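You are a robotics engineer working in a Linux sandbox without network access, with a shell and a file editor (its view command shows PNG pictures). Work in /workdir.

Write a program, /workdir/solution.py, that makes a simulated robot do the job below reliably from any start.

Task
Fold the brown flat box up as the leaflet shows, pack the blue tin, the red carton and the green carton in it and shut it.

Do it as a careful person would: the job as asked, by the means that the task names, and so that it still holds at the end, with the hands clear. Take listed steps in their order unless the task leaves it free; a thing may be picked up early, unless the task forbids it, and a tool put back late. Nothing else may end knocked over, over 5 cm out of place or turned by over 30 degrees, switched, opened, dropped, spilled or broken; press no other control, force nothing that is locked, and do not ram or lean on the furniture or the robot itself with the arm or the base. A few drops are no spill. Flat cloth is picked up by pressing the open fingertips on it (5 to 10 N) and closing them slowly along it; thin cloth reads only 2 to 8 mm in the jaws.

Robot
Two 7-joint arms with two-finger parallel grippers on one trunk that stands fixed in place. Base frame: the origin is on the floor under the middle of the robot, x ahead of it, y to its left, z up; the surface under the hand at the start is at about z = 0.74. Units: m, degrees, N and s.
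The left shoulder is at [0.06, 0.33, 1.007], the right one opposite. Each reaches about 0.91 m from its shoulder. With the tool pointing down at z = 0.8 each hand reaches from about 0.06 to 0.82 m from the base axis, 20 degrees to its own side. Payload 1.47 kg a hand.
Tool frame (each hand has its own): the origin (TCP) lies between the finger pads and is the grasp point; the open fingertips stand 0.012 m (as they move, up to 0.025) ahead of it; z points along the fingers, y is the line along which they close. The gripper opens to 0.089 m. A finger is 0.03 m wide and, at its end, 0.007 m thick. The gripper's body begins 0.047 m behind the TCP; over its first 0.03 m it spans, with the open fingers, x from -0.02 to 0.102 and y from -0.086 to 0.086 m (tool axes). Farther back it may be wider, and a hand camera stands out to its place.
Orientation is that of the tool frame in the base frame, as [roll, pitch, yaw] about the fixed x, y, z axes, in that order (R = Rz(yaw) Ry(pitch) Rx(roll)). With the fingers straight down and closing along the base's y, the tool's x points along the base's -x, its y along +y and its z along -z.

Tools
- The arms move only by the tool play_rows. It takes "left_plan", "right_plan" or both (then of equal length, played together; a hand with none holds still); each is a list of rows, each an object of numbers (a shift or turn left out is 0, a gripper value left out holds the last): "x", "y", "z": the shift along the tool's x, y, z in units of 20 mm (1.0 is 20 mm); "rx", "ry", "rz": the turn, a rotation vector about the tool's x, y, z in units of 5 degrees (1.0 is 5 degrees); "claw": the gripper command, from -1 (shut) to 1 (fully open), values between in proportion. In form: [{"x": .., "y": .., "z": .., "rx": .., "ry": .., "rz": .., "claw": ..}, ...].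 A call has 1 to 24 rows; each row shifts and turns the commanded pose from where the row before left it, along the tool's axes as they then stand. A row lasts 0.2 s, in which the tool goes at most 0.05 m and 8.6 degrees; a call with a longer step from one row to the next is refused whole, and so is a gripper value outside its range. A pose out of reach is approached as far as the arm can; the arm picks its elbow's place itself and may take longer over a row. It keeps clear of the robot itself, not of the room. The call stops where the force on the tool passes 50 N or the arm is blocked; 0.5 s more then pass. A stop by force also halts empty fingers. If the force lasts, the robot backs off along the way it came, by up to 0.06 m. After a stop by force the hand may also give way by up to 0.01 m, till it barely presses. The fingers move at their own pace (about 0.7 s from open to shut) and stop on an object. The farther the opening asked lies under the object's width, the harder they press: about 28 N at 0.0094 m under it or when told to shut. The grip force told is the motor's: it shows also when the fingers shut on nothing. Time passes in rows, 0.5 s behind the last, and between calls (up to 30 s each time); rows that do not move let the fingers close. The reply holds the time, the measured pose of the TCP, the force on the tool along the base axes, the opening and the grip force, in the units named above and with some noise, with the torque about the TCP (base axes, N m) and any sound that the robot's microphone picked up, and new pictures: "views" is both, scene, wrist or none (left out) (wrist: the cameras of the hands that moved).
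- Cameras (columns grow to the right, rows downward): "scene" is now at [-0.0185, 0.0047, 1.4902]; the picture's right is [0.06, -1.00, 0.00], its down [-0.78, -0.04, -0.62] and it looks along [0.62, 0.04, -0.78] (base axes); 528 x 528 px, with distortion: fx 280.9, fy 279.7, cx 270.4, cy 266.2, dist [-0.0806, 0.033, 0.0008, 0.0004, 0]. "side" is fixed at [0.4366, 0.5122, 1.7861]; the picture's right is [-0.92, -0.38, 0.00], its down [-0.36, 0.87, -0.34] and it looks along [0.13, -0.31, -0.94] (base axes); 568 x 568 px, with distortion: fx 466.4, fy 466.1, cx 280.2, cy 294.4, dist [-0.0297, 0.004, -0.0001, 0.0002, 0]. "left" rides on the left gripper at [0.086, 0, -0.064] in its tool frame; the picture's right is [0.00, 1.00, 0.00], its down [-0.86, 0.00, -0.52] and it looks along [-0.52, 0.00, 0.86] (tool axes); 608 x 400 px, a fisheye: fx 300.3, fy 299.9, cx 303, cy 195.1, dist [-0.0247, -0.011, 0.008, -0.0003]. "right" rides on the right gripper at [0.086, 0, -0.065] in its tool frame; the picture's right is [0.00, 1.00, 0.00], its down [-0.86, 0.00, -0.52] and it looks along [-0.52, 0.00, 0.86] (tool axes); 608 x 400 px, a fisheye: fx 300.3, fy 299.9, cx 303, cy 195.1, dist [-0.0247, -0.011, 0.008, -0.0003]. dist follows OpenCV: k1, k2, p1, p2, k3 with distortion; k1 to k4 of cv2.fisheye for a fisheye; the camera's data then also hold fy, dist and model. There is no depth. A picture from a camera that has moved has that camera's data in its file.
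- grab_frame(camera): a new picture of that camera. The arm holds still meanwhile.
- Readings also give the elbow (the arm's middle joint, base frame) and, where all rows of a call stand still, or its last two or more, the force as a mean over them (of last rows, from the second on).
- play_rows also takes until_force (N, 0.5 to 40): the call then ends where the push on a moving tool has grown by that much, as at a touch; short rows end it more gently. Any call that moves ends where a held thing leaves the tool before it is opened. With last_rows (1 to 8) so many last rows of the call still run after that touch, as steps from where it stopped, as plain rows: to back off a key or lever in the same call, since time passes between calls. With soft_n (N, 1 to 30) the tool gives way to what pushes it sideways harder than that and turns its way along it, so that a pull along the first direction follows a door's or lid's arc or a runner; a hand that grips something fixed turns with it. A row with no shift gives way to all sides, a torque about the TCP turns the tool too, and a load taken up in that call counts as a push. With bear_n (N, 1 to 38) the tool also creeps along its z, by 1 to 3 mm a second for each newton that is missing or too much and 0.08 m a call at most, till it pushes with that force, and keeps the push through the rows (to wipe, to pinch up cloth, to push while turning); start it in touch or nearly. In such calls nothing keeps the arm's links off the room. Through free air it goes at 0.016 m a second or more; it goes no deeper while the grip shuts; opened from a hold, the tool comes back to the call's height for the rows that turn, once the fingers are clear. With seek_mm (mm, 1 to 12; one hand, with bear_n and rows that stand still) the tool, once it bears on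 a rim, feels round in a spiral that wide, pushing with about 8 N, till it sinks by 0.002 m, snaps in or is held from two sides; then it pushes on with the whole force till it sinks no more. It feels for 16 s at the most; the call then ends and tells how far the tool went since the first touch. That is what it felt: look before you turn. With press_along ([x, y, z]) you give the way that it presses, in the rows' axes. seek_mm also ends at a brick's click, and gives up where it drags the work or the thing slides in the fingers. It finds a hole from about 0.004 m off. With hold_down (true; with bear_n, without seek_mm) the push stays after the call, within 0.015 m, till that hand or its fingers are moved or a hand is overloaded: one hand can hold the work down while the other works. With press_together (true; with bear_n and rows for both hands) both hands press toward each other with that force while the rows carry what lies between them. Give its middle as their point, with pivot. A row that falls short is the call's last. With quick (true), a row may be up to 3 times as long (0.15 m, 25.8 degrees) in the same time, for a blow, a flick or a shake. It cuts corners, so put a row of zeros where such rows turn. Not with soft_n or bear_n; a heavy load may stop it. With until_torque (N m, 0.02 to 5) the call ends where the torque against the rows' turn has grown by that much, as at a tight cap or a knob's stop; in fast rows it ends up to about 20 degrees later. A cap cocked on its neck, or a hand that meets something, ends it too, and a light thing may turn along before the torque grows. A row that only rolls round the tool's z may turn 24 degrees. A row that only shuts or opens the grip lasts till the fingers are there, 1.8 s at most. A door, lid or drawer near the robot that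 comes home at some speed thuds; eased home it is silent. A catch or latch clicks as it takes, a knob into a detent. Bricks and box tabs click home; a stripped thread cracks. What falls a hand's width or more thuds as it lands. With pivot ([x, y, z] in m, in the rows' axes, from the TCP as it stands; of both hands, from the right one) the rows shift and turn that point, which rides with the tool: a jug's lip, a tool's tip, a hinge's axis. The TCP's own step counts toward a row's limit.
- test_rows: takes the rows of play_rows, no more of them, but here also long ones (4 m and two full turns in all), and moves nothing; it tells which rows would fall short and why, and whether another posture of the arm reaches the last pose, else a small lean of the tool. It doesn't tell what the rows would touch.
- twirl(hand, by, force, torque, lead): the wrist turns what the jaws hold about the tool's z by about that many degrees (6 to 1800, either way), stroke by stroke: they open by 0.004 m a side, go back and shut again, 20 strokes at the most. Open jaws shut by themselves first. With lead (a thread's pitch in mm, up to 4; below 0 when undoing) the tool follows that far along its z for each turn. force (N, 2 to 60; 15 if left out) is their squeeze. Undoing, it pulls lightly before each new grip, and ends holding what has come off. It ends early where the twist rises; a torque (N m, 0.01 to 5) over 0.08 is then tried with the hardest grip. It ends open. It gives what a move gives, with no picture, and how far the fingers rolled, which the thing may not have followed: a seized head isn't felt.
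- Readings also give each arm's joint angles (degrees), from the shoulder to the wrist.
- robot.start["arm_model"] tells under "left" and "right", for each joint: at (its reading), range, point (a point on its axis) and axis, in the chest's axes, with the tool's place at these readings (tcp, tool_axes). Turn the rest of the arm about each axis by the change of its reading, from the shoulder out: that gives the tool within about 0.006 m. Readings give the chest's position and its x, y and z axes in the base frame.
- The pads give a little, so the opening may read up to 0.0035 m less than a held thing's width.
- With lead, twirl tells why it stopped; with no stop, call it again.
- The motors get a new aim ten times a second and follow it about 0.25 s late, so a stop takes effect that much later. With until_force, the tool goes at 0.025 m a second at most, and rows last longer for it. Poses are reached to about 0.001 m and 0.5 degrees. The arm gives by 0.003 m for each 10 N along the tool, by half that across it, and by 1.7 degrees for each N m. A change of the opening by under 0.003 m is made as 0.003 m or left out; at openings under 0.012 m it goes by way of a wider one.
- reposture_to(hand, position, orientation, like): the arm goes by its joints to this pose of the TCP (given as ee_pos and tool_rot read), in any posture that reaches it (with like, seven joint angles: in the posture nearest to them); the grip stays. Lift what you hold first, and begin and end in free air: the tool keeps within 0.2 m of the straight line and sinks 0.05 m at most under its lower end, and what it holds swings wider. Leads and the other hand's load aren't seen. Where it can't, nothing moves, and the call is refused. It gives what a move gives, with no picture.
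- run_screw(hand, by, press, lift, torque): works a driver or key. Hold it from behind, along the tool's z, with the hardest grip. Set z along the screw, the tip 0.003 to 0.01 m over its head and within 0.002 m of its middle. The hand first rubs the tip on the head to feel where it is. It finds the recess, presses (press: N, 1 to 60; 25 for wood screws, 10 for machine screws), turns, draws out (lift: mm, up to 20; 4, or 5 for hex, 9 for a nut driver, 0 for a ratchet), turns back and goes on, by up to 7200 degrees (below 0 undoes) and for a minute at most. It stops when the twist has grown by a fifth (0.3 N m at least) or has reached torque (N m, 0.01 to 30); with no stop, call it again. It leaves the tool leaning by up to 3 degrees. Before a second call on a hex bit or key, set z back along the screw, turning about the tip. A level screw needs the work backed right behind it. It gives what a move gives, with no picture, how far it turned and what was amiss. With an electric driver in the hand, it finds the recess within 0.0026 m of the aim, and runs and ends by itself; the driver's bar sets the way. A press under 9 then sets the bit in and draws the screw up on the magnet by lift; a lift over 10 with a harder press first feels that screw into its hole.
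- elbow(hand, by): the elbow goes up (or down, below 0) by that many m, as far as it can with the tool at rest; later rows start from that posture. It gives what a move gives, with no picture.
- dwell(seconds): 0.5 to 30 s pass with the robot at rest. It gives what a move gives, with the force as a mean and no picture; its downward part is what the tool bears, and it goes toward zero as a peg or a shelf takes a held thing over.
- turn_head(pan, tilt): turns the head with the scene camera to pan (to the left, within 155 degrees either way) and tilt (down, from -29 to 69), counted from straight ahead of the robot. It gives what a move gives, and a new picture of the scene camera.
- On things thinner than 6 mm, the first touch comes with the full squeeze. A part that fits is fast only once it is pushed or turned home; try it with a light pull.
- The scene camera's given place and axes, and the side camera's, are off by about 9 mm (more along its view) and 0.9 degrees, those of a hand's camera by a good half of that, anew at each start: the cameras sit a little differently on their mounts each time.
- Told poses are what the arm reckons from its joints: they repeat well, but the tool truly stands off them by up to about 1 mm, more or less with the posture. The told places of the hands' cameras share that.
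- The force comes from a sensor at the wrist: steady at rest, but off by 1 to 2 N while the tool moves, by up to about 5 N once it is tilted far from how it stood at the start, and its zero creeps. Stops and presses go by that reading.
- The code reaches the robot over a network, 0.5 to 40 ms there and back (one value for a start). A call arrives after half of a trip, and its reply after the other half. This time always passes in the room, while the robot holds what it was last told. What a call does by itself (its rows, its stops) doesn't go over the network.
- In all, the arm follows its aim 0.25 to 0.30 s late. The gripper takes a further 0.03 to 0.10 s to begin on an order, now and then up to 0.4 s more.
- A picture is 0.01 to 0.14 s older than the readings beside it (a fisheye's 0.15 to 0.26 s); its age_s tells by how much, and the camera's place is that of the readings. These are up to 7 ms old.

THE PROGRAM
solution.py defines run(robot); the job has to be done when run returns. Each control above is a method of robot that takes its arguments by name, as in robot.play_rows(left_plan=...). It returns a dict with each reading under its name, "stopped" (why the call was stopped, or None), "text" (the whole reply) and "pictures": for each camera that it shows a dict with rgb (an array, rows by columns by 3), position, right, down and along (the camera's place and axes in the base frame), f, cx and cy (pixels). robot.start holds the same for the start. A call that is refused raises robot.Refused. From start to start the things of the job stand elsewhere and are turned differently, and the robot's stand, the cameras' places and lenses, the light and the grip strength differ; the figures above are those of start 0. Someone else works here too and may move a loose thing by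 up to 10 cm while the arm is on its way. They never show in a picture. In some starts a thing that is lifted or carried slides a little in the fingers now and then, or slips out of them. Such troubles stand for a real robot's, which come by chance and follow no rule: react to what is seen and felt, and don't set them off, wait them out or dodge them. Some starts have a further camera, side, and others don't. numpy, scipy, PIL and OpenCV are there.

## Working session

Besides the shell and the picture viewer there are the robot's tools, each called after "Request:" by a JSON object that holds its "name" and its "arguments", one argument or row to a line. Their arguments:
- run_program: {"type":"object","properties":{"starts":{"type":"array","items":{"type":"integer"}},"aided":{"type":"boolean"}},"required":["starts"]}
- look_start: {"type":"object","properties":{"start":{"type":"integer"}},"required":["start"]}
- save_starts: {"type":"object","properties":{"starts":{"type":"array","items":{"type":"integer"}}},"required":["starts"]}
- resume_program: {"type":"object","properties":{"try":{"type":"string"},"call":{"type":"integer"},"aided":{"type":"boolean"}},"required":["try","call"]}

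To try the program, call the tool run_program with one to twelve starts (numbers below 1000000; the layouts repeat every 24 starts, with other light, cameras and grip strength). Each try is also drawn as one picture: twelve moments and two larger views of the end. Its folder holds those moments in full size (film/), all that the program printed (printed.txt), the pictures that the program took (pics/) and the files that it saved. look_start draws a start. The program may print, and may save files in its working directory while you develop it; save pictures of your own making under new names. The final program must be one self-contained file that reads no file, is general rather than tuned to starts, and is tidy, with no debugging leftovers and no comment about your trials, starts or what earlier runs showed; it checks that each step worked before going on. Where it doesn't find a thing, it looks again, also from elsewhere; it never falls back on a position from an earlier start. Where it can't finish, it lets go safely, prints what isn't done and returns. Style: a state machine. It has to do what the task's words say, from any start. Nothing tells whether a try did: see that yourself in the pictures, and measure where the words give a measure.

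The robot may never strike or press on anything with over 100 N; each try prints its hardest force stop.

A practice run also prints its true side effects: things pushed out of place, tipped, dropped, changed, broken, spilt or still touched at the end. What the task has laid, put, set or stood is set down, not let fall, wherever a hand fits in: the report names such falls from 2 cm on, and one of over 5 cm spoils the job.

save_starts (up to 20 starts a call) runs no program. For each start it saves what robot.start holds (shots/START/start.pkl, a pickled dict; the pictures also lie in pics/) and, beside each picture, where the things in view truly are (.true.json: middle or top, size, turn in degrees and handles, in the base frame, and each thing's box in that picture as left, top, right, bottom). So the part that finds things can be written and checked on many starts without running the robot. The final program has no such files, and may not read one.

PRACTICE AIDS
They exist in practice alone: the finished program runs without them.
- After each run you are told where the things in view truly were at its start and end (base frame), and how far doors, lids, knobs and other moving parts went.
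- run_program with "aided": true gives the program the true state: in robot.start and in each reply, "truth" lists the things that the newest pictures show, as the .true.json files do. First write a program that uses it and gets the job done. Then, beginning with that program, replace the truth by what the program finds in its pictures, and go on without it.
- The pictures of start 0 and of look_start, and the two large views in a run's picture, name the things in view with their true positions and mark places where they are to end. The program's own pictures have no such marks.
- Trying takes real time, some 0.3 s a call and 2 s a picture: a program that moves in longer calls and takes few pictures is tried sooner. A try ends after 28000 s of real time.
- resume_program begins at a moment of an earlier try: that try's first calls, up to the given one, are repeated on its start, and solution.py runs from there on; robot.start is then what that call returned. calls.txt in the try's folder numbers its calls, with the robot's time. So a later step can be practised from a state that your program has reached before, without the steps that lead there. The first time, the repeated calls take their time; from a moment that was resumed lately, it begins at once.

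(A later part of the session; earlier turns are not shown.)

```bash
cd /workdir && cat src/a_base.py src/b_motion.py src/c_box.py
```

```text
"""Folds a flat mailer box, packs three goods in it and shuts it.

Lengths are in mm, angles in degrees and forces in N. Poses are 4 x 4 matrices.
The box's own frame has its origin on the table under the middle of the floor
panel, y toward the lid and x toward the side that lies far from the robot.
"""
from contextlib import suppress
from itertools import product, zip_longest

import cv2
import numpy as np
from scipy.spatial.transform import Rotation

X, Y, Z = np.eye(3)


# ---------------------------------------------------------------- geometry

def sin(angle):
    return np.sin(np.radians(angle))


def cos(angle):
    return np.cos(np.radians(angle))


def wrap(angle):
    return (angle + 180) % 360 - 180


def heading(vector):
    return np.degrees(np.arctan2(vector[1], vector[0]))


def level(angle):
    """The level unit vector with that heading."""
    return np.array([cos(angle), sin(angle), 0.0])


def frame(axes=np.eye(3), origin=(0, 0, 0)):
    pose = np.eye(4)
    pose[:3, :3], pose[:3, 3] = axes, origin
    return pose


def shift(*vector):
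    return frame(origin=np.ravel(vector))


def turn(axis, angle, about=(0, 0, 0)):
    axes = Rotation.from_rotvec(np.radians(angle) * np.asarray(axis, float)).as_matrix()
    return frame(axes, about - axes @ about)


def carry(pose, points):
    return np.asarray(points, float) @ pose[:3, :3].T + pose[:3, 3]


def difference(start, end):
    """The shift and the rotation vector from one pose to another, in the first one's axes."""
    step = np.linalg.inv(start) @ end
    return step[:3, 3], np.degrees(Rotation.from_matrix(step[:3, :3]).as_rotvec())


def pointing(camera, lean=0, toward=0):
    """A hand that points down, its camera on one heading and its body leaning toward another."""
    down = frame(np.column_stack([level(camera), level(camera - 90), -Z]))
    return turn(level(toward + 90), lean) @ down


def tip_ahead(opening):
    """How far the fingertips stand ahead of the TCP."""
    return np.sqrt(55 ** 2 - (opening / 2 - 9) ** 2) - 29.9


TIP = tip_ahead(0)
FINGER = 15           # half a finger's width
OPEN = 89
WRIST = 247           # from the TCP back to the wrist


def place(point, attitude, spot=(0, 0, TIP)):
    """The pose with that attitude which brings a spot of the hand to a point."""
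    axes = attitude[:3, :3]
    return frame(axes, np.asarray(point, float) - axes @ spot)



def foremost(attitude, direction):
    """The spot of the shut fingertips that meets first what lies in that direction."""
    across = np.clip(3 * np.asarray(direction) @ attitude[:3, :2], -1, 1)
    return (FINGER * across[0], 6.5 * across[1], TIP)


def aligned(x, z):
    return frame(np.column_stack([x, np.cross(z, x), z]))


# ------------------------------------------------------------------ motion

class Trouble(Exception):
    """A step did not go as it should."""


class LostHold(Trouble):
    """What was between the fingers has left them."""


def check(fact, trouble):
    if not fact:
        raise Trouble(trouble)


class Hand:
    """One arm: its readings, the pose that it was last sent to, and its moves."""

    def __init__(self, body, side):
        self.body, self.side = body, side
        self.outward = 1 if side == "left" else -1
        chest = np.array(body.reading["chest position"])
        self.shoulder = 1000 * (chest + body.reading["arm_model"][side]["point"][0])
        self.aim = self.pose
        self.pressing = False

    def read(self, name):
        return self.body.reading[f"{self.side}_{name}"]

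    @property
    def pose(self):
        axes = Rotation.from_euler("xyz", self.read("tool_rot"), degrees=True).as_matrix()
        return frame(axes, 1000 * np.array(self.read("ee_pos")))

    @property
    def force(self):
        return np.array(self.read("contact_force"))

    @property
    def opening(self):
        return 1000 * self.read("grip_width")

    @property
    def height(self):
        """How far the fingertips are above the table."""
        return carry(self.pose, (0, 0, tip_ahead(self.opening)))[2] - TABLE

    def rows(self, path, step=45, spin=8.4, openings=()):
        """Rows through the poses. The jaws set out for each opening as its pose is reached."""
        rows, last = [], self.aim
        for goal, opening in zip_longest(path, openings):
            move, twist = difference(last, goal)
            count = int(np.ceil(max(np.linalg.norm(move) / step, np.linalg.norm(twist) / spin, 1)))
            back = Rotation.from_rotvec(-np.radians(twist) / count).as_matrix()
            for _ in range(count):
                values = np.r_[move / count / 20, twist / count / 5]
                rows.append(dict(zip(("x", "y", "z", "rx", "ry", "rz"), values.tolist())))
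                move = back @ move
            if opening is not None:
                rows[-1]["claw"] = float(np.clip(2 * opening / OPEN - 1, -1, 1))
            last = goal
        return rows

    def arrive(self, goal):
        """Makes sure that the hand is at its goal, as far as it doesn't give way to a load."""
        move, twist = difference(self.pose, goal)
        slack = np.linalg.norm(self.force)
        there = np.linalg.norm(move) < 8 + slack and np.linalg.norm(twist) < 3 + slack / 5
        self.aim = goal if there else self.pose
        check(there, f"the {self.side} hand fell short of a pose")

    def move(self, path, step=45, spin=8.4, openings=()):
        """Goes through the poses, by at most a step and a spin a row."""
        self.body.play({self: self.rows(path, step, spin, openings)})
        self.arrive(path[-1])

    def feel(self, goal, force, step=3):
        """Goes toward a goal till it meets a force. True if it did."""
        if self.body.play({self: self.rows([goal], step)}, until_force=force):
            return True
        self.arrive(goal)
        return False

    def grip(self, opening):
        self.move([self.aim], openings=[opening])

    def press(self, force, direction=-Z):
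        """Bears down on what the hand touches, and goes on doing so while the other one works."""
        self.body.play({self: [{}] * 4}, bear_n=force, hold_down=True,
                       press_along=(direction @ self.pose[:3, :3]).tolist())
        self.pressing = True

    def release(self):
        if self.pressing:
            self.aim = self.pose
            self.body.play({self: self.rows([shift(0, 0, 35) @ self.aim], 12)})
            self.aim = self.pose

    def bearing(self, pose):
        """The heading of the wrist from the shoulder."""
        return heading(carry(pose, (0, 0, -WRIST)) - self.shoulder)

    def split(self, pose):
        """A pose's lean as a rotation vector, its camera's heading, and that from the arm's."""
        tilt = np.cross(-Z, pose[:3, 2])
        tilt *= np.arctan2(np.linalg.norm(tilt), -pose[2, 2]) / max(np.linalg.norm(tilt), 1e-9)
        camera = heading(Rotation.from_rotvec(-tilt).apply(pose[:3, 0]))
        return tilt, camera, wrap(camera - self.bearing(pose))

    def way(self, start, goal):
        """Poses from one to another that turn the wrist the way in which it doesn't wind up."""
        (tilt0, camera0, wrist0), (tilt1, camera1, wrist1) = self.split(start), self.split(goal)
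        joint = self.read("joint angles")[6] * self.outward
        if abs(joint) > 100:
            wrist0 = joint + wrap(wrist0 - joint)
        roll = wrist1 - wrist0 + wrap(camera1 - camera0 - wrist1 + wrist0)
        count = int(np.ceil(max(np.linalg.norm(goal[:3, 3] - start[:3, 3]) / 42, 1,
                                np.hypot(roll, np.degrees(np.linalg.norm(tilt1 - tilt0))) / 7.8)))
        path = []
        for part in np.arange(1, count + 1) / count:
            lean = Rotation.from_rotvec(tilt0 + part * (tilt1 - tilt0)).as_matrix()
            path.append(frame(lean @ pointing(camera0 + part * roll)[:3, :3],
                              start[:3, 3] + part * (goal[:3, 3] - start[:3, 3])))
        return path

    def travel(self, goal, height, opening=None):
        """Up to a height above the table, across, and down to the goal."""
        self.release()
        start, over = (shift(0, 0, max(0, TABLE + height - pose[2, 3])) @ pose
                       for pose in (self.aim, goal))
        self.move([start, *self.way(start, over), goal], openings=[None, opening])


class Body:
    """The robot: its two hands, its latest readings and what it has heard."""

    def __init__(self, robot):
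        self.robot = robot
        self.reading = dict(robot.start)
        self.hands = self.left, self.right = Hand(self, "left"), Hand(self, "right")
        self.clicks = 0

    def call(self, name, **arguments):
        try:
            reply = getattr(self.robot, name)(**arguments)
        except self.robot.Refused as refusal:
            raise Trouble(f"{name} was refused: {refusal}") from None
        self.reading.update(reply)
        self.clicks += sum(line.count("click") for line in reply["text"].splitlines()
                           if line.startswith("heard"))
        if reply["stopped"]:
            for hand in self.hands:
                hand.aim = hand.pose
        return reply

    def play(self, plans, **options):
        """Plays rows for one hand or both. True if the force that was waited for ended them."""
        count = max(map(len, plans.values()))
        for hand in plans:
            hand.pressing = False
        for first in range(0, count, 24):
            part = {f"{hand.side}_plan": (rows + [{}] * count)[first:min(first + 24, count)]
                    for hand, rows in plans.items()}
            stopped = self.call("play_rows", **part, **options)["stopped"]
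            if stopped and "held thing" in stopped:
                raise LostHold(stopped)
            if stopped:
                check("as was asked" in stopped, stopped)
                return True
        return False

    def together(self, goals, opening=None):
        """Takes both hands through free air to their goals at once."""
        self.play({hand: hand.rows(hand.way(hand.aim, goal), openings=[opening])
                   for hand, goal in goals.items()})
        for hand, goal in goals.items():
            hand.arrive(goal)

    def wait(self, seconds):
        self.call("dwell", seconds=seconds)

    def views(self, *cameras):
        self.wait(0.5)
        return [View(camera, self.call("grab_frame", camera=camera)["pictures"][camera])
                for camera in cameras]


# ----------------------------------------------------------------- the box

TABLE = 740.0         # the height of its top
CARD = 3.0            # thickness
WALL = 48.0           # a wall's height, from hinge to edge
HINGE_X, HINGE_Y = 101.5, 81.6
EAR_Y, WING_X = 78.2, 97.2
TOP_Y, INNER_Y, INNER_END = -129.5, -136.4, -183.5
LID_Y, FLAP_Y, FLAP_END = 129.7, 282.7, 322.7
NEAR, FAR, FRONT, BACK = -1, 1, -1, 1
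SIDE = {NEAR: "near", FAR: "far"}
END = {FRONT: "front", BACK: "back"}
GOODS = {             # length, width and height; place in the box
    "blue tin": ((124, 56, 19), (0, 39)),
    "red carton": ((96, 46, 20), (-36, -28)),
    "green carton": ((62, 42, 18), (53, -28)),
}


def mirrored(half):
    return half + [(-x, y) for x, y in half[::-1]]


def list_panels():
    """Each panel's parent, a point on its hinge, the hinge's axis and its outline when flat."""
    panels = {
        "floor": (None, (0, 0), X, mirrored([(HINGE_X, -HINGE_Y), (HINGE_X, HINGE_Y)])),
        "front wall": ("floor", (0, -HINGE_Y), -X, mirrored([(102, TOP_Y), (102, -HINGE_Y)])),
        "wall top": ("front wall", (0, TOP_Y), -X, mirrored([(97.5, INNER_Y), (97.5, TOP_Y)])),
        "inner wall": ("wall top", (0, INNER_Y), -X, mirrored(
            [(41, INNER_END), (42, INNER_END - 2), (73, INNER_END - 2), (74, INNER_END),
             (97, INNER_END), (97, INNER_Y)])),
        "back wall": ("floor", (0, HINGE_Y), X, mirrored([(101.5, HINGE_Y), (101.5, LID_Y)])),
        "lid": ("back wall", (0, LID_Y), X, mirrored([(WING_X, LID_Y), (WING_X, FLAP_Y)])),
        "flap": ("lid", (0, FLAP_Y), X, mirrored([(92, FLAP_Y), (81, FLAP_END)])),
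    }
    for s, side in SIDE.items():
        def sided(outline):
            return [(s * x, y) for x, y in outline][::s]
        rim = HINGE_X + WALL
        panels[f"{side} side"] = ("floor", (s * HINGE_X, 0), -s * Y, sided(
            [(HINGE_X, -EAR_Y), (rim, -EAR_Y), (rim, EAR_Y), (HINGE_X, EAR_Y)]))
        for e, reach in ((FRONT, 137), (BACK, 132)):
            ear = [(103.5, EAR_Y), (148, EAR_Y), (148, reach - 19), (138, reach), (103.5, reach)]
            panels[f"{side} {END[e]} ear"] = (f"{side} side", (0, e * EAR_Y), e * X,
                                              sided([(x, e * y) for x, y in ear][::e]))
        panels[f"{side} wing"] = ("lid", (s * WING_X, 0), -s * Y, sided(
            [(WING_X, 135), (108, 139), (119, 148), (129, 162), (137.2, 179), (137.2, 261),
             (WING_X, 275)]))
    return panels


PANELS = list_panels()


def folding(name, angles):
    """The pose that takes a panel from the flat blank to where these folds put it."""
    parent, point, axis, _ = PANELS[name]
    if parent is None:
        return np.eye(4)
    return folding(parent, angles) @ turn(axis, angles.get(name, 0), (*point, CARD / 2))


def standing(box):
    """The frame of a box: a dict of its x, y and yaw, and of its folds by their panels' names."""
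    return shift(box["x"], box["y"], TABLE) @ turn(Z, box["yaw"])


def list_rim():
    """Points along all panels' outlines: their panels, places and outlines' directions."""
    rim = []
    for number, (_, _, _, outline) in enumerate(PANELS.values()):
        corners = np.array([(*corner, CARD / 2) for corner in outline])
        for start, end in zip(corners, np.roll(corners, -1, axis=0)):
            length = np.linalg.norm(end - start)
            for part in np.linspace(0, 1, int(length / 7) + 1, endpoint=False):
                along = (end - start) / length
                rim.append((number, start + part * (end - start), along * (part > 0)))
    return [np.array(column) for column in zip(*rim)]


RIM_PANEL, RIM, RIM_ALONG = list_rim()


def folded(box, panels, points):
    """Where points of the flat blank, each on the panel with that number, are on a box."""
    poses = standing(box) @ np.array([folding(name, box) for name in PANELS])
    return np.einsum("nij,...nj->...ni", poses[panels, :3, :3], points) + poses[panels, :3, 3]
```

```bash
cd /workdir && cat src/d_sight.py
```

```text
# ------------------------------------------------------------------- sight

class View:
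    """A picture, and the camera that took it."""

    def __init__(self, camera, picture):
        self.camera, self.lens = camera, picture
        self.pose = frame(np.column_stack([picture[axis] for axis in ("right", "down", "along")]),
                          1000 * np.array(picture["position"]))
        self.colour = cv2.GaussianBlur(picture["rgb"].astype(np.float32), (0, 0), 0.8)
        self.light = self.colour.mean(axis=2)
        self.warmth = (self.colour[..., 0] - self.colour[..., 2]) / (3 * self.light + 15)

    def project(self, points, mount):
        """The pixels of some points, with the camera shifted and turned on its mount."""
        pose = self.pose @ frame(Rotation.from_rotvec(np.radians(mount[3:])).as_matrix(), mount[:3])
        x, y, z = np.moveaxis(carry(np.linalg.inv(pose), points), -1, 0)
        lens, k = self.lens, self.lens["dist"]
        if lens["model"] == "fisheye":
            radius = np.hypot(x, y) + 1e-9
            angle = np.minimum(np.arctan2(radius, z), 1.5)
            scale = angle * np.polyval([*k[3::-1], 1], angle ** 2) / radius
            u, v = x * scale, y * scale
        else:
            a, b = np.clip([x, y] / np.maximum(z, 1), -2, 2)
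            square = a * a + b * b
            scale = np.polyval([k[4], k[1], k[0], 1], square)
            u = a * scale + 2 * k[2] * a * b + k[3] * (square + 2 * a * a)
            v = b * scale + 2 * k[3] * a * b + k[2] * (square + 2 * b * b)
        return np.stack([lens["cx"] + lens["f"] * u, lens["cy"] + lens["fy"] * v], axis=-1)


def sample(image, pixels):
    """An image's values at a grid of pixels; zero outside it."""
    return cv2.remap(image, pixels.astype(np.float32), None, cv2.INTER_LINEAR)


class Sight:
    """Finds the box in pictures by the edges of its card against things of a cooler colour."""

    def __init__(self):
        self.mounts = {camera: np.zeros(6) for camera in ("left", "right", "scene")}

    def silhouette(self, view, box):
        """The rim's points that are seen against the background, their pixels and normals."""
        layers = RIM + np.array([-1, 0, 1])[:, None, None] * Z * CARD / 2
        pixels = view.project(folded(box, RIM_PANEL, np.r_[layers, [RIM + RIM_ALONG]]),
                              self.mounts[view.camera])
        covered = np.zeros(view.light.shape, np.uint8)
        for number in range(len(PANELS)):
            for outline in pixels[:3, RIM_PANEL == number]:
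                cv2.fillPoly(covered, [np.int32(16 * outline)], 1, shift=4)
        along = pixels[3] - pixels[1]
        length = np.linalg.norm(along, axis=1, keepdims=True)
        size = np.array(covered.shape[::-1])
        found = []
        for side in (-1, 1):
            normal = side * along[:, ::-1] * (1, -1) / np.maximum(length, 1e-6)
            outer = np.argmax((pixels[:3] * normal).sum(axis=2), axis=0), np.arange(len(RIM))
            edge = pixels[outer]
            beside = sample(covered, edge[:, None] + normal[:, None] * np.c_[[2.5, 5, 8]])
            keep = ((length[:, 0] > 0.1) & ~beside.any(axis=1)
                    & (edge > 8).all(axis=1) & (edge < size - 8).all(axis=1))
            found.append((RIM_PANEL[keep], layers[outer][keep], edge[keep], normal[keep]))
        return [np.concatenate(column) for column in zip(*found)]

    def match(self, view, box, reach):
        """The edges in the picture that lie within some pixels of the box's silhouette.

        Also gives the panels of all the silhouette's points that nothing black hides.
        """
        panels, points, pixels, normals = self.silhouette(view, box)
        offsets = np.arange(-reach - 3, reach + 3.1, 0.5)
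        line = pixels[:, None] + normals[:, None] * offsets[:, None]
        if not len(line):
            return panels, points, pixels, normals, panels
        warmth, light = sample(view.warmth, line), sample(view.light, line)
        middle = offsets[4:-4]
        lit = np.minimum(light[:, :-8], light[:, 8:]) > 0.4 * np.percentile(light[:, 0], 60)
        drop = (warmth[:, 1:-7] - warmth[:, 7:-1]) * lit
        best = np.argmax((drop * np.exp(-0.5 * (middle / reach) ** 2))[:, 1:-1], axis=1) + 1
        before, peak, after = (drop[np.arange(len(best)), best + step] for step in (-1, 0, 1))
        offset = middle[best] + (before - after) / np.minimum(before - 2 * peak + after, -1e-6) / 4
        keep = (peak > 0.025) & (peak >= before) & (peak >= after) & (np.minimum(before, after) > 0)
        return (panels[keep], points[keep], (pixels + normals * offset[:, None])[keep],
                normals[keep], panels[lit[:, len(middle) // 2]])

    def misses(self, view, box, matched):
        """By how many pixels the silhouette passes the edges that were matched to it."""
        panels, points, pixels, normals, _ = matched
        seen = view.project(folded(box, panels, points), self.mounts[view.camera])
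        return ((seen - pixels) * normals).sum(axis=1)

    def solve(self, views, matches, box, guess, doubts, scale, cameras=()):
        """Adjusts the doubted figures of the box, and some cameras' mounts, to matched edges."""
        names = list(doubts)
        expected = np.r_[[guess[name] for name in names], np.zeros(6 * len(cameras))]
        spread = np.r_[list(doubts.values()), np.tile([6, 6, 6, 0.6, 0.6, 0.6], len(cameras))]

        def misses(values):
            box.update(zip(names, values))
            self.mounts.update(zip(cameras, values[len(names):].reshape(-1, 6)))
            return np.concatenate([self.misses(view, box, matched)
                                   for view, matched in zip(views, matches)])

        values = np.concatenate([[box[name] for name in names], *map(self.mounts.get, cameras)])
        start = misses(values)
        slope = np.column_stack([misses(values + step) - start
                                 for step in 0.01 * np.diag(spread)]) / 0.01
        step, rest = np.zeros(len(values)), (expected - values) / spread
        for width in (4 * scale, 2 * scale, scale, scale):
            weighted = slope.T / (1 + ((start + slope @ step) / width) ** 2) / (1 + scale) ** 2
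            stiffness = weighted @ slope + np.eye(len(values))
            step = np.linalg.solve(stiffness, rest - weighted @ start)
        misses(values + step * spread)

    def fit(self, views, guess, doubts, reaches=(24, 16, 10, 6, 4, 3)):
        """The box, near a guess, that suits the pictures best."""
        box = dict(guess)
        for reach in reaches:
            matches = [self.match(view, box, reach) for view in views]
            self.solve(views, matches, box, guess, doubts, reach / 5)
        return box

    def locate(self, views, guess, doubts):
        """As fit, but each doubted fold is first tried over its whole range."""
        def merit(box):
            hits, share = self.support(views, box, reach=6)
            return hits - 0.5 * (hits / share - hits) if hits else -np.inf

        box = self.fit(views, guess, {name: doubts[name] for name in ("x", "y", "yaw")})
        for name in [name for name in doubts if name in PANELS]:
            angles = guess[name] + np.arange(-3, 3.01, 5 / doubts[name]) * doubts[name]
            box = max((dict(box, **{name: angle}) for angle in angles if angle > -6), key=merit)
        return self.fit(views, box, doubts, (16, 10, 6, 4, 3))

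    def support(self, views, box, names=PANELS, reach=3):
        """How many points of these panels' silhouettes lie on edges, and what share that is."""
        numbers = [list(PANELS).index(name) for name in names]
        hits = total = 0
        for view in views:
            matched = self.match(view, box, reach)
            close = abs(self.misses(view, box, matched)) < 0.7 * reach
            hits += np.isin(matched[0][close], numbers).sum()
            total += np.isin(matched[4], numbers).sum()
        return hits, hits / max(total, 1)

    def calibrate(self, views, guess):
        """Finds how the cameras sit on their mounts, from several views of the flat blank."""
        doubts = {"x": 30, "y": 30, "yaw": 5}
        cameras = sorted({view.camera for view in views})
        matches = [self.match(view, self.fit([view], guess, doubts, (36, 24, 16, 10, 6)), 5)
                   for view in views]
        box = dict(guess)
        for reach in (6, 4, 3):
            self.solve(views, matches, box, guess, doubts, reach / 5, cameras)
            matches = [self.match(view, box, reach) for view in views]
        return box

    def from_above(self, view, image, height, middle, size, pitch):
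        """An image laid out on a square of a level plane, and the places of its pixels."""
        steps = np.arange(-size / 2, size / 2, pitch)
        places = np.dstack(np.meshgrid(middle[0] + steps, middle[1] + steps, height, indexing="ij"))
        return sample(image, view.project(places, self.mounts[view.camera])), places

    def search(self, view, box, yaws, radius):
        """The box's rough place, from where its shape suits the picture's warm colours best."""
        pitch, half = 6, 65
        middle = np.array([box["x"], box["y"]])
        warmth, places = self.from_above(view, view.warmth, TABLE, middle,
                                         2 * (radius + half * pitch), pitch)
        table = np.percentile(warmth[np.linalg.norm(places[..., :2] - (550, 100), axis=2) < 350], 25)
        card = np.clip(np.minimum(warmth - table - 0.02, table + 0.28 - warmth) / 0.06, 0, 1)
        eye, best = view.pose[:3, 3], (-1, None)
        for yaw in yaws:
            rays = folded(dict(box, yaw=yaw), RIM_PANEL, RIM) - eye
            cast = (eye + rays * (TABLE - eye[2]) / rays[:, 2:])[:, :2] - middle
            shape = np.zeros((2 * half + 1,) * 2, np.float32)
            for number in range(len(PANELS)):
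                outline = cast[RIM_PANEL == number, ::-1] / pitch + half
                cv2.fillPoly(shape, [np.int32(16 * outline)], 1, shift=4)
            ring = cv2.dilate(shape, np.ones((9, 9))) - shape
            scores = cv2.matchTemplate(np.float32(card), shape / shape.sum() - ring / ring.sum(),
                                       cv2.TM_CCORR)
            _, score, _, (column, row) = cv2.minMaxLoc(scores)
            if score > best[0]:
                x, y, _ = places[row + half, column + half]
                best = score, dict(box, x=x, y=y, yaw=yaw)
        return best[1]

    def find_goods(self, view, name, near, radius, base=TABLE + 4):
        """The middle and the heading of one of the goods that lies on that height, or None."""
        (length, width, height), _ = GOODS[name]
        red, green, blue = np.moveaxis(view.colour + 4, -1, 0)
        tint = {"red carton": np.log(red / np.maximum(green, blue)) - 0.45,
                "green carton": np.log(green / np.maximum(red, blue)) - 0.12,
                "blue tin": np.minimum(np.log(blue / red) - 0.15, np.log(blue / green) - 0.03)}[name]
        pitch = radius / 200
        top, places = self.from_above(view, tint, base + height, near, 2 * radius, pitch)
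        bottom, _ = self.from_above(view, tint, base, near, 2 * radius, pitch)
        print_gap = np.ones((int(4 / pitch) * 2 + 1,) * 2)
        solid = []
        for layer in (top, bottom):
            mask = cv2.morphologyEx(np.uint8(layer > 0), cv2.MORPH_CLOSE, print_gap)
            for outline in cv2.findContours(mask, cv2.RETR_EXTERNAL, cv2.CHAIN_APPROX_SIMPLE)[0]:
                cv2.fillConvexPoly(mask, cv2.convexHull(outline), 1)
            solid.append(mask)
        best = 0.25, None
        for outline in cv2.findContours(solid[0] & solid[1], cv2.RETR_EXTERNAL,
                                        cv2.CHAIN_APPROX_SIMPLE)[0]:
            points = np.float32(places[outline[:, 0, 1], outline[:, 0, 0], :2])
            middle, sides, angle = cv2.minAreaRect(points)
            misfit = max(abs(max(sides) / length - 1), abs(min(sides) / width - 1))
            if misfit < best[0]:
                best = misfit, (np.array(middle), angle + 90 * (sides[0] < sides[1]))
        return best[1]
```

```bash
cd /workdir && cat src/f_job.py src/g_run.py
```

```text
# ----------------------------------------------------------------- the job

PLACE = {"x": 6, "y": 6, "yaw": 2}                # how far a box may be from where it was left
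LID = dict(PLACE, **{"lid": 12, "back wall": 12})


class Job:
    """The steps of the job. Each can be begun again once both hands have been taken clear."""

    def __init__(self, robot):
        self.body = Body(robot)
        self.left, self.right = self.body.hands
        self.sight = Sight()
        self.box = self.room = None
        self.attempt = 0
        self.packed = {}

    # .... moving and looking in the box's frame

    def at(self, point, attitude, spot=(0, 0, TIP)):
        return standing(self.box) @ place(point, attitude, spot)

    def go(self, hand, pose, opening=None):
        """Takes a hand over the top of the box to a pose."""
        top = folded(self.box, RIM_PANEL, RIM)[:, 2].max() - TABLE
        hand.travel(pose, max(top, WALL) + 55, opening)

    def spared(self, hand, camera, point):
        """The camera's heading nearest to this one that doesn't wind the wrist up to its stop."""
        wrist = hand.split(self.at(point, pointing(camera)))[2]
        return camera + np.clip(wrist, -162, 162) - wrist

    def look(self, hand, point, camera, doubts=PLACE, opening=None):
        """Measures the box with a hand's camera. Gives how far it is from where it was thought."""
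        self.go(hand, self.at(point, pointing(self.spared(hand, camera, point))), opening)
        views = self.body.views(hand.side)
        box = self.sight.locate(views, self.box, doubts)
        hits, share = self.sight.support(views, box)
        check(hits > 25 and share > 0.4, "the box is not seen where it was")
        moved = np.hypot(box["x"] - self.box["x"], box["y"] - self.box["y"])
        self.box = box
        return moved

    def need(self, name, least, most=120):
        check(least <= self.box[name] <= most, f"the {name} stands at {self.box[name]:.0f} degrees")

    def hold(self, hand, spot, attitude, force):
        """Pins the box to the table with a fingertip on its floor."""
        if not hand.pressing:
            self.go(hand, self.at((*spot, CARD + 12), attitude), opening=0)
            check(hand.feel(self.at((*spot, CARD - 7), attitude), 3), "no floor under the finger")
            hand.press(force)

    def slide(self, hand, site):
        """Slides the box, which the hand grips by a wall, to a site."""
        grip = np.linalg.inv(standing(self.box)) @ hand.aim
        path = [standing({name: self.box[name] + part * (site[name] - self.box[name])
                          for name in site}) @ grip for part in (0.25, 0.5, 0.75, 1)]
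        hand.move(path, step=15, spin=4)
        self.box.update(site)

    def pry(self, hand, outward, hinge, length, along, camera, squeeze, angle):
        """Lifts a panel off the table by the friction of a fingertip pressed on its edge."""
        outward = level(outward)
        attitude = pointing(self.spared(hand, camera, outward * (hinge + length) + along))
        squeeze += 1.5 * self.attempt

        def at(reach, z):
            point = outward * (hinge + reach) + along + z * Z
            return self.at(point, attitude, foremost(attitude, -outward))

        self.go(hand, at(length - 8, 10), opening=0)
        free = hand.force[2]
        hand.move([at(length - 8, -1)], step=4)
        check(hand.force[2] - free > 1, "no card under the finger")
        low = hand.height - CARD + 0.3
        hand.move([at(length - 8, 6), at(length + 5, 6), at(length + 5, low)], step=7)
        arc = [((length - squeeze) * cos(a), low + (length - squeeze / 2) * sin(a))
               for a in np.linspace(0, angle, 12)]
        hand.move([at(*arc[0])], step=4)
        hand.move([at(*point) for point in arc[1:]])
        reach, z = arc[-1]
        hand.move([at(reach + squeeze + 5, z), at(length + 5, z)], step=max(8, length / 8))

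    def push_up(self, hand, outward, hinge, length, along, camera, top):
        """Pushes a panel whose edge is off the table upright. Gives the finger's poses."""
        outward = level(outward)
        attitude = pointing(self.spared(hand, camera, outward * (hinge + length) + along))

        def at(reach, z, aside=0):
            point = outward * (hinge + reach) + along + aside * Y + z * Z
            return self.at(point, attitude, foremost(attitude, -outward))

        hand.travel(at(length + 5, 3), 0, opening=0)
        hand.move([at((length - 2) * cos(a) + 1.5 * sin(a), np.clip(length * sin(a) - 10, 3, top))
                   for a in range(10, 91, 5)], step=20)
        return at

    # .... the steps

    def stand_back(self):
        """Both arms to a known posture, clear of the head camera's view."""
        self.body.together({hand: frame(pointing(hand.split(hand.pose)[1])[:3, :3],
                                        (330, 345 * hand.outward, TABLE + 380))
                            for hand in self.body.hands}, OPEN)
        for hand in self.body.hands:
            self.body.call("reposture_to", hand=hand.side,
                           position=(hand.pose[:3, 3] / 1000).tolist(),
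                           orientation=[180, 0, 60 * hand.outward],
                           like=[0, -45, 0, 130, 0, 90, 60])
            hand.aim = hand.pose

    def find_blank(self):
        self.stand_back()
        if self.attempt:
            self.body.call("turn_head", pan=20 * (-1) ** self.attempt + 10, tilt=55)
        views = self.body.views("scene")
        self.sight = Sight()
        self.box = self.sight.search(views[0], dict(dict.fromkeys(PANELS, 0.0), x=500, y=150, yaw=0),
                                     range(-180, 180, 3), 650)
        yaw = self.box["yaw"]
        for poses in (((0, 130, 210), 75 - yaw / 2), ((-20, -150, 210), -45 - yaw)), \
                     (((30, 40, 180), -45), ((-170, -60, 180), 150 - max(yaw, 0))):
            self.body.together({hand: self.at(point, pointing(camera))
                                for hand, (point, camera) in zip(self.body.hands, poses)})
            views += self.body.views("left", "right")
        self.box = self.sight.calibrate(views, self.box)
        check(min(self.sight.support([view], self.box)[1] for view in views) > 0.4,
              "the flat box is not found")
        self.room = Room(self.sight, views[0], self.box)

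    def fold_side(self, s):
        holder, hand = self.body.hands[::-s]
        name, outward = f"{SIDE[s]} side", 90 - 90 * s
        if s == NEAR:
            along, aside = -10, -25
            self.hold(holder, (30, 5), pointing(-45, 25, 45), 32)
        else:
            along, aside = -25, 60
            self.hold(holder, (-25, -25), pointing(-85, 20, 230), 32)
        moved = self.look(hand, (s * 165, along, 110), 180, dict(PLACE, **{name: 5}))
        check(moved < 12, "the box has been moved")
        if self.box[name] < 18:
            self.pry(hand, outward, HINGE_X, WALL, along * Y, 180, 11, 55)
        at = self.push_up(hand, outward, HINGE_X, WALL, along * Y, 180, 36)

        def over(a):
            return at(38 * cos(a) + 1.5 * sin(a), 1.5 + 38 * sin(a) - 1.5 * cos(a), aside)

        hand.move([at(1.5, 36, aside)] + [over(a) for a in (100, 110, 120, 130, 139)], step=15)
        self.body.wait(6)
        hand.move([over(a) for a in (120, 105, 90)] + [at(24, 38, aside)])
        self.box[name] = 78
        self.look(hand, (s * 135, 20 * s + 20, 110), 110, dict(PLACE, **{name: 25}))
        self.need(name, 68, 95)

    def slide_blank(self):
        hand = self.right
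        self.go(self.left, self.at((30, 200, 120), pointing(60)))
        self.go(hand, self.at((-HINGE_X - 4, 0, 20), pointing(90), (0, 0, 0)) @ shift(0, 0, -TIP), 45)
        hand.grip(0)
        check(1 < hand.opening < 6, "the near side is not between the fingers")
        self.box.update(zip("xy", carry(hand.aim, (0, 0, 0))[:2] + HINGE_X * level(self.box["yaw"])[:2]))
        self.slide(hand, self.room.site(self.box, FOLDING))
        hand.grip(40)

    def fold_ear(self, s, e):
        name = f"{SIDE[s]} {END[e]} ear"
        if e == BACK:
            hand, most = self.left, 160
            camera, lean = (90, 15) if s == FAR else (0, 33)
            self.hold(self.right, (-25, -25), pointing(-85, 20, 230), 32)
        else:
            hand, most, camera, lean = self.right, 145, -90, 15
            if not self.left.pressing:
                self.look(hand, (0, -150, 130), camera)
                self.hold(self.left, (0, 45), pointing(-30, 25, 90), 26)
        attitude = turn(Y, 5 * s) @ pointing(camera, lean, 90 * e)

        def at(a, back=0):
            along, normal = np.array([[-s * sin(a), e * cos(a), 0], [s * cos(a), e * sin(a), 0]])
            point = (s * 104, e * EAR_Y, 20) + 38 * along + (1.5 + back) * normal
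            return self.at(point, attitude, foremost(attitude, -normal) * np.array([1, 1.7, 1]) - 5 * Z)

        self.go(hand, at(0, 24), opening=0)
        hand.move([at(a) for a in (*range(0, most - 9, 15), most - 7, most)])
        self.body.wait(5)
        pushing = hand.force
        hand.move([at(a) for a in (135, 120, 105, 90, 70)])
        check(np.linalg.norm(pushing - hand.force) > 0.5, f"the {name} was not felt")
        self.box[name] = 0.58 * most

    def raise_front(self):
        hand = self.right
        self.hold(self.left, (0, 45), pointing(-30, 25, 90), 26)
        if self.box["front wall"] < 10:
            self.pry(hand, -90, HINGE_Y, 102, 0 * X, -90, 8, 42)
        at = self.push_up(hand, -90, HINGE_Y, 102, 0 * X, -90, 82)
        hand.move([at(40, 82), at(95, 90)], step=15)
        self.box["front wall"] = 40
        self.look(hand, (0, -170, 150), -45, dict(PLACE, **{"front wall": 15, "inner wall": 3}), 50)
        self.need("front wall", 25, 60)

    def bend_inner_wall(self):
        """Breaks the crease of the inner wall, which the rolling alone wouldn't bend."""
        hand, rest = self.right, self.box["front wall"]
        self.hold(self.left, (0, 45), pointing(-30, 25, 90), 26)

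        def at(front, bend, back=0):
            inner = min(0.87 * bend, 100)
            folds = {"front wall": front, "wall top": bend - inner, "inner wall": inner}
            return (standing(self.box) @ folding("inner wall", folds)
                    @ place((0, -156 - back, CARD / 2), aligned(X, Y)))

        begun = self.box["inner wall"] + self.box["wall top"]
        if begun < 50:
            self.go(hand, at(rest, begun, 40), opening=50)
            hand.move([at(rest, begun)], step=15)
            hand.grip(0)
            check(1 < hand.opening < 6, "the inner wall is not between the fingers")
            hand.move([at(rest * (1 - bend / 118), bend) for bend in np.linspace(begun, 120, 13)[1:]])
            self.body.wait(5)
            hand.move([at(0.8 * (120 - bend), bend) for bend in range(112, 63, -8)])
            hand.grip(30)
            hand.move([at(44, 64, 45)], step=15)
            self.box.update({"front wall": 38, "inner wall": 66})

    def roll_over(self):
        """Takes the front wall and its inner wall between the fingers and closes them up."""
        hand = self.right
        self.hold(self.left, (0, 45), pointing(-30, 25, 90), 26)

        def jaws(outer, inner):
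            span = np.subtract(inner, outer)
            opening = np.linalg.norm(span)
            spot = (0, opening / 2, tip_ahead(opening))
            return self.at((20, *outer), pointing(0, heading(span), -90), spot), opening

        def coax(goal, opening=None):
            for _ in range(3):
                with suppress(Trouble):
                    return hand.move([goal], step=5, spin=5, openings=[opening])

        self.go(hand, jaws((-170, 25), (-126, 101))[0], opening=88)
        hand.move([jaws((-125, 20), (-81, 96))[0]], step=10)
        hand.move([jaws((-82, 27), (-38, 103))[0]], step=6)
        path, openings = zip(*[jaws((-82, 27), inner)
                               for inner in np.linspace((-38, 103), (-49, 78), 8)[1:]])
        with suppress(LostHold):
            hand.move(path, step=2, spin=3, openings=openings)
        for tips in (((-82, 22), (-50, 58)), ((-82, 20), (-54, 40)),
                     ((-82.5, 20), (-60, 28)), ((-83, 19), (-67, 20))):
            goal, opening = jaws(*tips)
            coax(shift(0, 0, -4) @ goal)
            coax(hand.aim, opening)
        self.box.update({"front wall": 90, "wall top": 55, "inner wall": 122})
        self.left.release()
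        coax(jaws((-83, 17), (-70, 17))[0])
        coax(hand.aim, 0)
        coax(hand.aim, 18)
        coax(jaws((-83, 8), (-73, 8))[0])
        coax(hand.aim, 0)
        check(7 < hand.opening < 13, "the front wall is not doubled between the fingers")
        coax(hand.aim, 13)
        self.latch(coax)

    def latch(self, coax):
        """One hand presses the rolled wall down while the other eases its tabs into their slots."""
        ridge = pointing(100, 25, 100)
        clicks = self.body.clicks
        self.go(self.left, self.at((-68, -76, 66), ridge))
        self.left.move([self.at((-68, -76, 56), ridge)], step=5)
        self.left.press(28)
        for opening in (14, 12, 16, 14):
            if self.body.clicks < clicks + 2:
                coax(self.right.aim, 0)
                coax(self.right.aim, opening)
        self.left.release()
        check(self.body.clicks >= clicks + 2, "the tabs have not clicked home")
        self.box.update({"wall top": 81, "inner wall": 98, "near side": 89, "far side": 89,
                         "near front ear": 90, "far front ear": 90})

    def pinch_tray(self):
        """The right hand keeps the tray in place by its front wall."""
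        hand, grip = self.right, self.at((20, -78, 12), pointing(0))
        if np.linalg.norm(difference(hand.pose, grip)[0]) > 12:
            hand.travel(grip, 110, opening=30)
        if hand.opening > 11:
            hand.grip(0)
        check(7 < hand.opening < 13, "the front wall is not between the fingers")

    def slide_tray(self):
        self.go(self.left, self.at((0, 200, 130), pointing(60)))
        self.pinch_tray()
        self.slide(self.right, self.room.site(self.box, LIDDING))

    def look_at_lid(self, *panels):
        top = folded(self.box, RIM_PANEL, RIM)[:, 2].max() - TABLE
        self.look(self.left, (40, 200, top + 110), 0, dict(LID, **dict.fromkeys(panels, 15)), 60)

    def sweep_back_wall(self, seconds):
        """Goes in under the lid and pushes the back wall upright. Gives the finger's poses."""
        hand = self.left

        def at(y, z, lean=25):
            return self.at((0, y, z), pointing(90, lean, 90), (-FINGER, 0, TIP))

        def arc(a, radius, lean):
            return at(HINGE_Y + radius * cos(a), 1.5 + radius * sin(a), lean)

        end = carry(folding("lid", self.box), (0, FLAP_Y, 0))
        low = np.clip(end[2] - 22, 6, 60)
        start = max(heading((176, low)) + 4, 12)
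        self.go(hand, at(end[1] + 45, low, 40), opening=0)
        hand.move([at(255, low, 40), arc(start, 176, 40), arc(25, 174, 40), arc(40, 170, 35),
                   arc(55, 165, 30), arc(70, 160, 25), arc(85, 150, 25), arc(88, 110, 25),
                   arc(86, 75, 25)], step=15)
        hand.move([at(84, 44)], step=10)
        self.body.wait(seconds)
        return at

    def raise_back(self):
        hand = self.left
        self.pinch_tray()
        self.look_at_lid()
        if carry(folding("lid", self.box), (0, FLAP_Y, 0))[2] < 30:
            self.pry(hand, 90, HINGE_Y, FLAP_END - HINGE_Y, 0 * X, 90, 5, 50)
            self.box.update({"back wall": 12, "lid": 10})
            self.look_at_lid()
            check(carry(folding("lid", self.box), (0, FLAP_Y, 0))[2] > 30, "the lid has not lifted")
        at = self.sweep_back_wall(2)
        hand.move([at(100, 44, 30), at(135, 45, 35), at(230, 80, 35), at(300, 120)], step=20)
        self.box.update({"back wall": 40, "lid": 10})
        self.look_at_lid()
        self.need("back wall", 20)

    def on_lid(self, back, point, attitude, spot=(0, 0, TIP)):
        """A pose at a point of the flat lid, with the back wall at some angle."""
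        folds = dict(self.box, **{"back wall": back})
        return standing(self.box) @ folding("lid", folds) @ place(point, attitude, spot)

    def bend_wing(self, s):
        hand, name = self.left, f"{SIDE[s]} wing"
        rest, begun = self.box["back wall"], max(self.box[name], 0)
        raised = max(rest, 72 - self.box["lid"])

        def at(a, back=0):
            late = np.clip((a - 70) / 55, 0, 1)
            tilt, wing = 6 + 29 * late, s * X * cos(a) + Z * sin(a)
            point = (s * WING_X, LID_Y + 122 - 8 * late + back, CARD / 2) + (27 + 5 * late) * wing
            return self.on_lid(np.interp(a, (begun, begun + 60), (rest, raised)), point, aligned(
                Y * sin(tilt) - wing * cos(tilt), -Y * cos(tilt) - wing * sin(tilt)))

        if begun < 55:
            self.pinch_tray()
            self.go(hand, at(begun, 50), opening=60)
            hand.move([at(begun)], step=15)
            hand.grip(0)
            check(1 < hand.opening < 6, f"the {name} is not between the fingers")
            hand.move([at(a) for a in np.r_[np.arange(begun + 7, 71, 7), 75:131:5]])
            self.body.wait(2)
            hand.move([at(a) for a in range(123, 70, -7)])
            hand.grip(30)
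            hand.move([at(74, 60)], step=15)
            self.box[name] = 72
            self.look_at_lid(name)
            self.need(name, 55)

    def bend_flap(self):
        hand = self.left
        rest, begun = self.box["back wall"], max(self.box["flap"], 0)

        def at(a, back, off=0):
            flap = Y * cos(a) + Z * sin(a)
            return self.on_lid(back, (55, FLAP_Y, CARD / 2) + (16 + off) * flap, aligned(X, -flap))

        def lowered(a):
            return max(10 - self.box["lid"], rest - (a - begun) / 2)

        if begun < 60:
            self.pinch_tray()
            self.go(hand, at(begun, rest, 45), opening=60)
            hand.move([at(begun, rest)], step=15)
            hand.grip(0)
            check(1 < hand.opening < 6, "the flap is not between the fingers")
            hand.move([at(a, lowered(a)) for a in np.linspace(begun, 122, 18)[1:]])
            self.body.wait(5)
            hand.move([at(a, lowered(122) + 0.3 * (122 - a)) for a in range(115, 70, -7)])
            hand.grip(30)
            hand.move([at(73, lowered(122) + 15, 60)], step=15)
            self.box.update({"flap": 72, "back wall": 12})
            self.look_at_lid("flap")
            self.need("flap", 60)

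    def flatten_wing(self, s):
        """Presses a wing down on the lid, so that it springs back no farther than upright."""
        hand, name, attitude = self.left, f"{SIDE[s]} wing", pointing(90)

        def at(a, raised, out=0):
            folds = {panel: raised * self.box[panel] for panel in ("back wall", "lid")}
            point = carry(folding("lid", folds), (s * (WING_X + out + 31 * cos(a) + 1.5 * sin(a)),
                                                  LID_Y + 85, 1.5 + 31 * sin(a) - 1.5 * cos(a)))
            return self.at(point, attitude, foremost(attitude, -s * X))

        self.pinch_tray()
        self.go(hand, at(min(self.box[name], 78), 1, 14), opening=0)
        hand.move([at(90, 1), at(105, 0.7), at(120, 0.3), at(135, 0), at(148, 0, -2), at(160, 0, -3)],
                  step=8)
        self.body.wait(5)
        hand.move([at(135, 0), at(110, 0.5), at(90, 1), at(78, 1, 8)], step=15)
        self.box[name] = 90
        self.look_at_lid(name)
        self.need(name, 83)

    def seek(self, name):
        """Finds one of the goods, and leaves the right hand over it. Gives its middle and heading."""
        hand = self.right
        size = GOODS[name][0]
        found = self.room.goods.get(name)
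        for _ in range(3):
            if found:
                camera = wrap(2 * (found[1] - 25)) / 2 + 25
                hand.travel(place((*found[0], TABLE + 90), pointing(camera)), 115, size[1] + 16)
                seen = self.sight.find_goods(self.body.views("right")[0], name, found[0], 180)
                if seen and np.linalg.norm(seen[0] - found[0]) < 25:
                    return seen
                found = seen
            else:
                hand.travel(place((330, -345, TABLE + 300), pointing(-60)), 115)
                for view in self.body.views("scene", "right"):
                    found = found or self.sight.find_goods(view, name, (450, -50), 400)
            self.room.goods[name] = found
        raise Trouble(f"the {name} is not found")

    def pack(self, name):
        hand = self.right
        (_, width, height), spot = GOODS[name]
        tips = (0, 0, tip_ahead(width))
        if hand.opening < 20:
            hand.grip(30)
        self.go(self.left, self.at((0, 260, 200), pointing(60)))
        middle, yaw = self.seek(name)
        attitude = pointing(wrap(2 * (yaw - 25)) / 2 + 25)
        hand.move([place((*middle, TABLE + 32), attitude, tips)], step=25)
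        hand.feel(place((*middle, TABLE - 2), attitude, tips), 2)
        check(hand.height < 11, f"the fingers don't go down beside the {name}")
        hand.move([place((*middle, TABLE + hand.height + height - 11), attitude, tips)], step=10)
        hand.grip(width - 7)
        check(abs(hand.opening - width) < 4, f"the {name} is not between the fingers")
        down = self.at((*spot, CARD + height - 11), pointing(0), tips)
        hand.travel(shift(0, 0, 8) @ down, 85)
        check(abs(hand.opening - width) < 4, f"the {name} has slipped out")
        hand.feel(shift(0, 0, -6) @ down, 2)
        hand.grip(width + 5)
        hand.move([shift(0, 0, 90) @ down], step=25)
        seen = self.sight.find_goods(self.body.views("right")[0], name, down[:2, 3], 150)
        self.room.goods[name] = seen
        check(seen and np.linalg.norm(seen[0] - down[:2, 3]) < 7
              and abs(wrap(2 * (seen[1] - self.box["yaw"]))) < 12, f"the {name} is out of its place")

    def shut(self):
        left, right = self.body.hands

        def stop(y, z, lean):
            return self.at((0, y, z), pointing(-90, lean, -90), (-FINGER, 0, TIP))

        def closing(a):
            return at(HINGE_Y - 85 * sin(a) + 1.5 * cos(a), 49.5 + 85 * cos(a) + 1.5 * sin(a))

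        self.look_at_lid()
        right.travel(stop(-77, 66, 35), 115, opening=0)
        check(right.feel(stop(-77, 44, 35), 3), "no front wall under the finger")
        right.press(22)
        right.release()
        right.move([stop(-69, 64, 35)])
        check(right.feel(stop(-69, 48, 35), 3), "no front wall under the finger")
        right.move([shift(0, 0, -4) @ right.aim])
        at = self.sweep_back_wall(5)
        left.move([at(100, 44, 30), at(135, 60, 35), at(140, 110, 35), at(110, 125, 30), at(83, 130)],
                  step=15)
        left.move([closing(a) for a in range(5, 41, 5)])
        for a in (50, 60, 64):
            check(not left.feel(closing(a), 12, step=5), "the lid's wings don't go in")
        right.move([shift(0, 0, 3) @ right.aim, stop(-69, 58, 8)], step=5, spin=5)
        for a in (70, 75):
            check(not left.feel(closing(a), 12, step=5), "the flap doesn't go in")
        right.move([stop(-109, 83, 8)], step=10)
        left.move([closing(a) for a in (80, 84, 87)], step=4)
        self.body.wait(8)
        left.move([at(0, 70)], step=5)
        self.box.update({"back wall": 88, "lid": 89, "flap": 90})
        right.travel(self.at((-40, -220, 130), pointing(-60)), 115)
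        self.look(left, (-20, 60, 150), 45, LID)
        check(self.box["back wall"] + self.box["lid"] > 172, "the lid stands open")


# ------------------------------------------------------- the state machine

STEPS = [
    ("find the flat box", Job.find_blank),
    ("fold the near side", Job.fold_side, NEAR),
    ("slide the blank into free room", Job.slide_blank),
    ("fold the far side", Job.fold_side, FAR),
    ("fold the far back ear", Job.fold_ear, FAR, BACK),
    ("fold the near back ear", Job.fold_ear, NEAR, BACK),
    ("fold the far front ear", Job.fold_ear, FAR, FRONT),
    ("fold the near front ear", Job.fold_ear, NEAR, FRONT),
    ("raise the front wall", Job.raise_front),
    ("bend the inner wall", Job.bend_inner_wall),
    ("roll the front wall over", Job.roll_over),
    ("slide the tray", Job.slide_tray),
    ("raise the back wall", Job.raise_back),
    ("bend the near wing", Job.bend_wing, NEAR),
    ("bend the far wing", Job.bend_wing, FAR),
    ("fold the flap", Job.bend_flap),
    ("fold the far wing", Job.flatten_wing, FAR),
    ("fold the near wing", Job.flatten_wing, NEAR),
    ("pack the blue tin", Job.pack, "blue tin"),
    ("pack the red carton", Job.pack, "red carton"),
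    ("pack the green carton", Job.pack, "green carton"),
    ("shut the lid", Job.shut),
]
```

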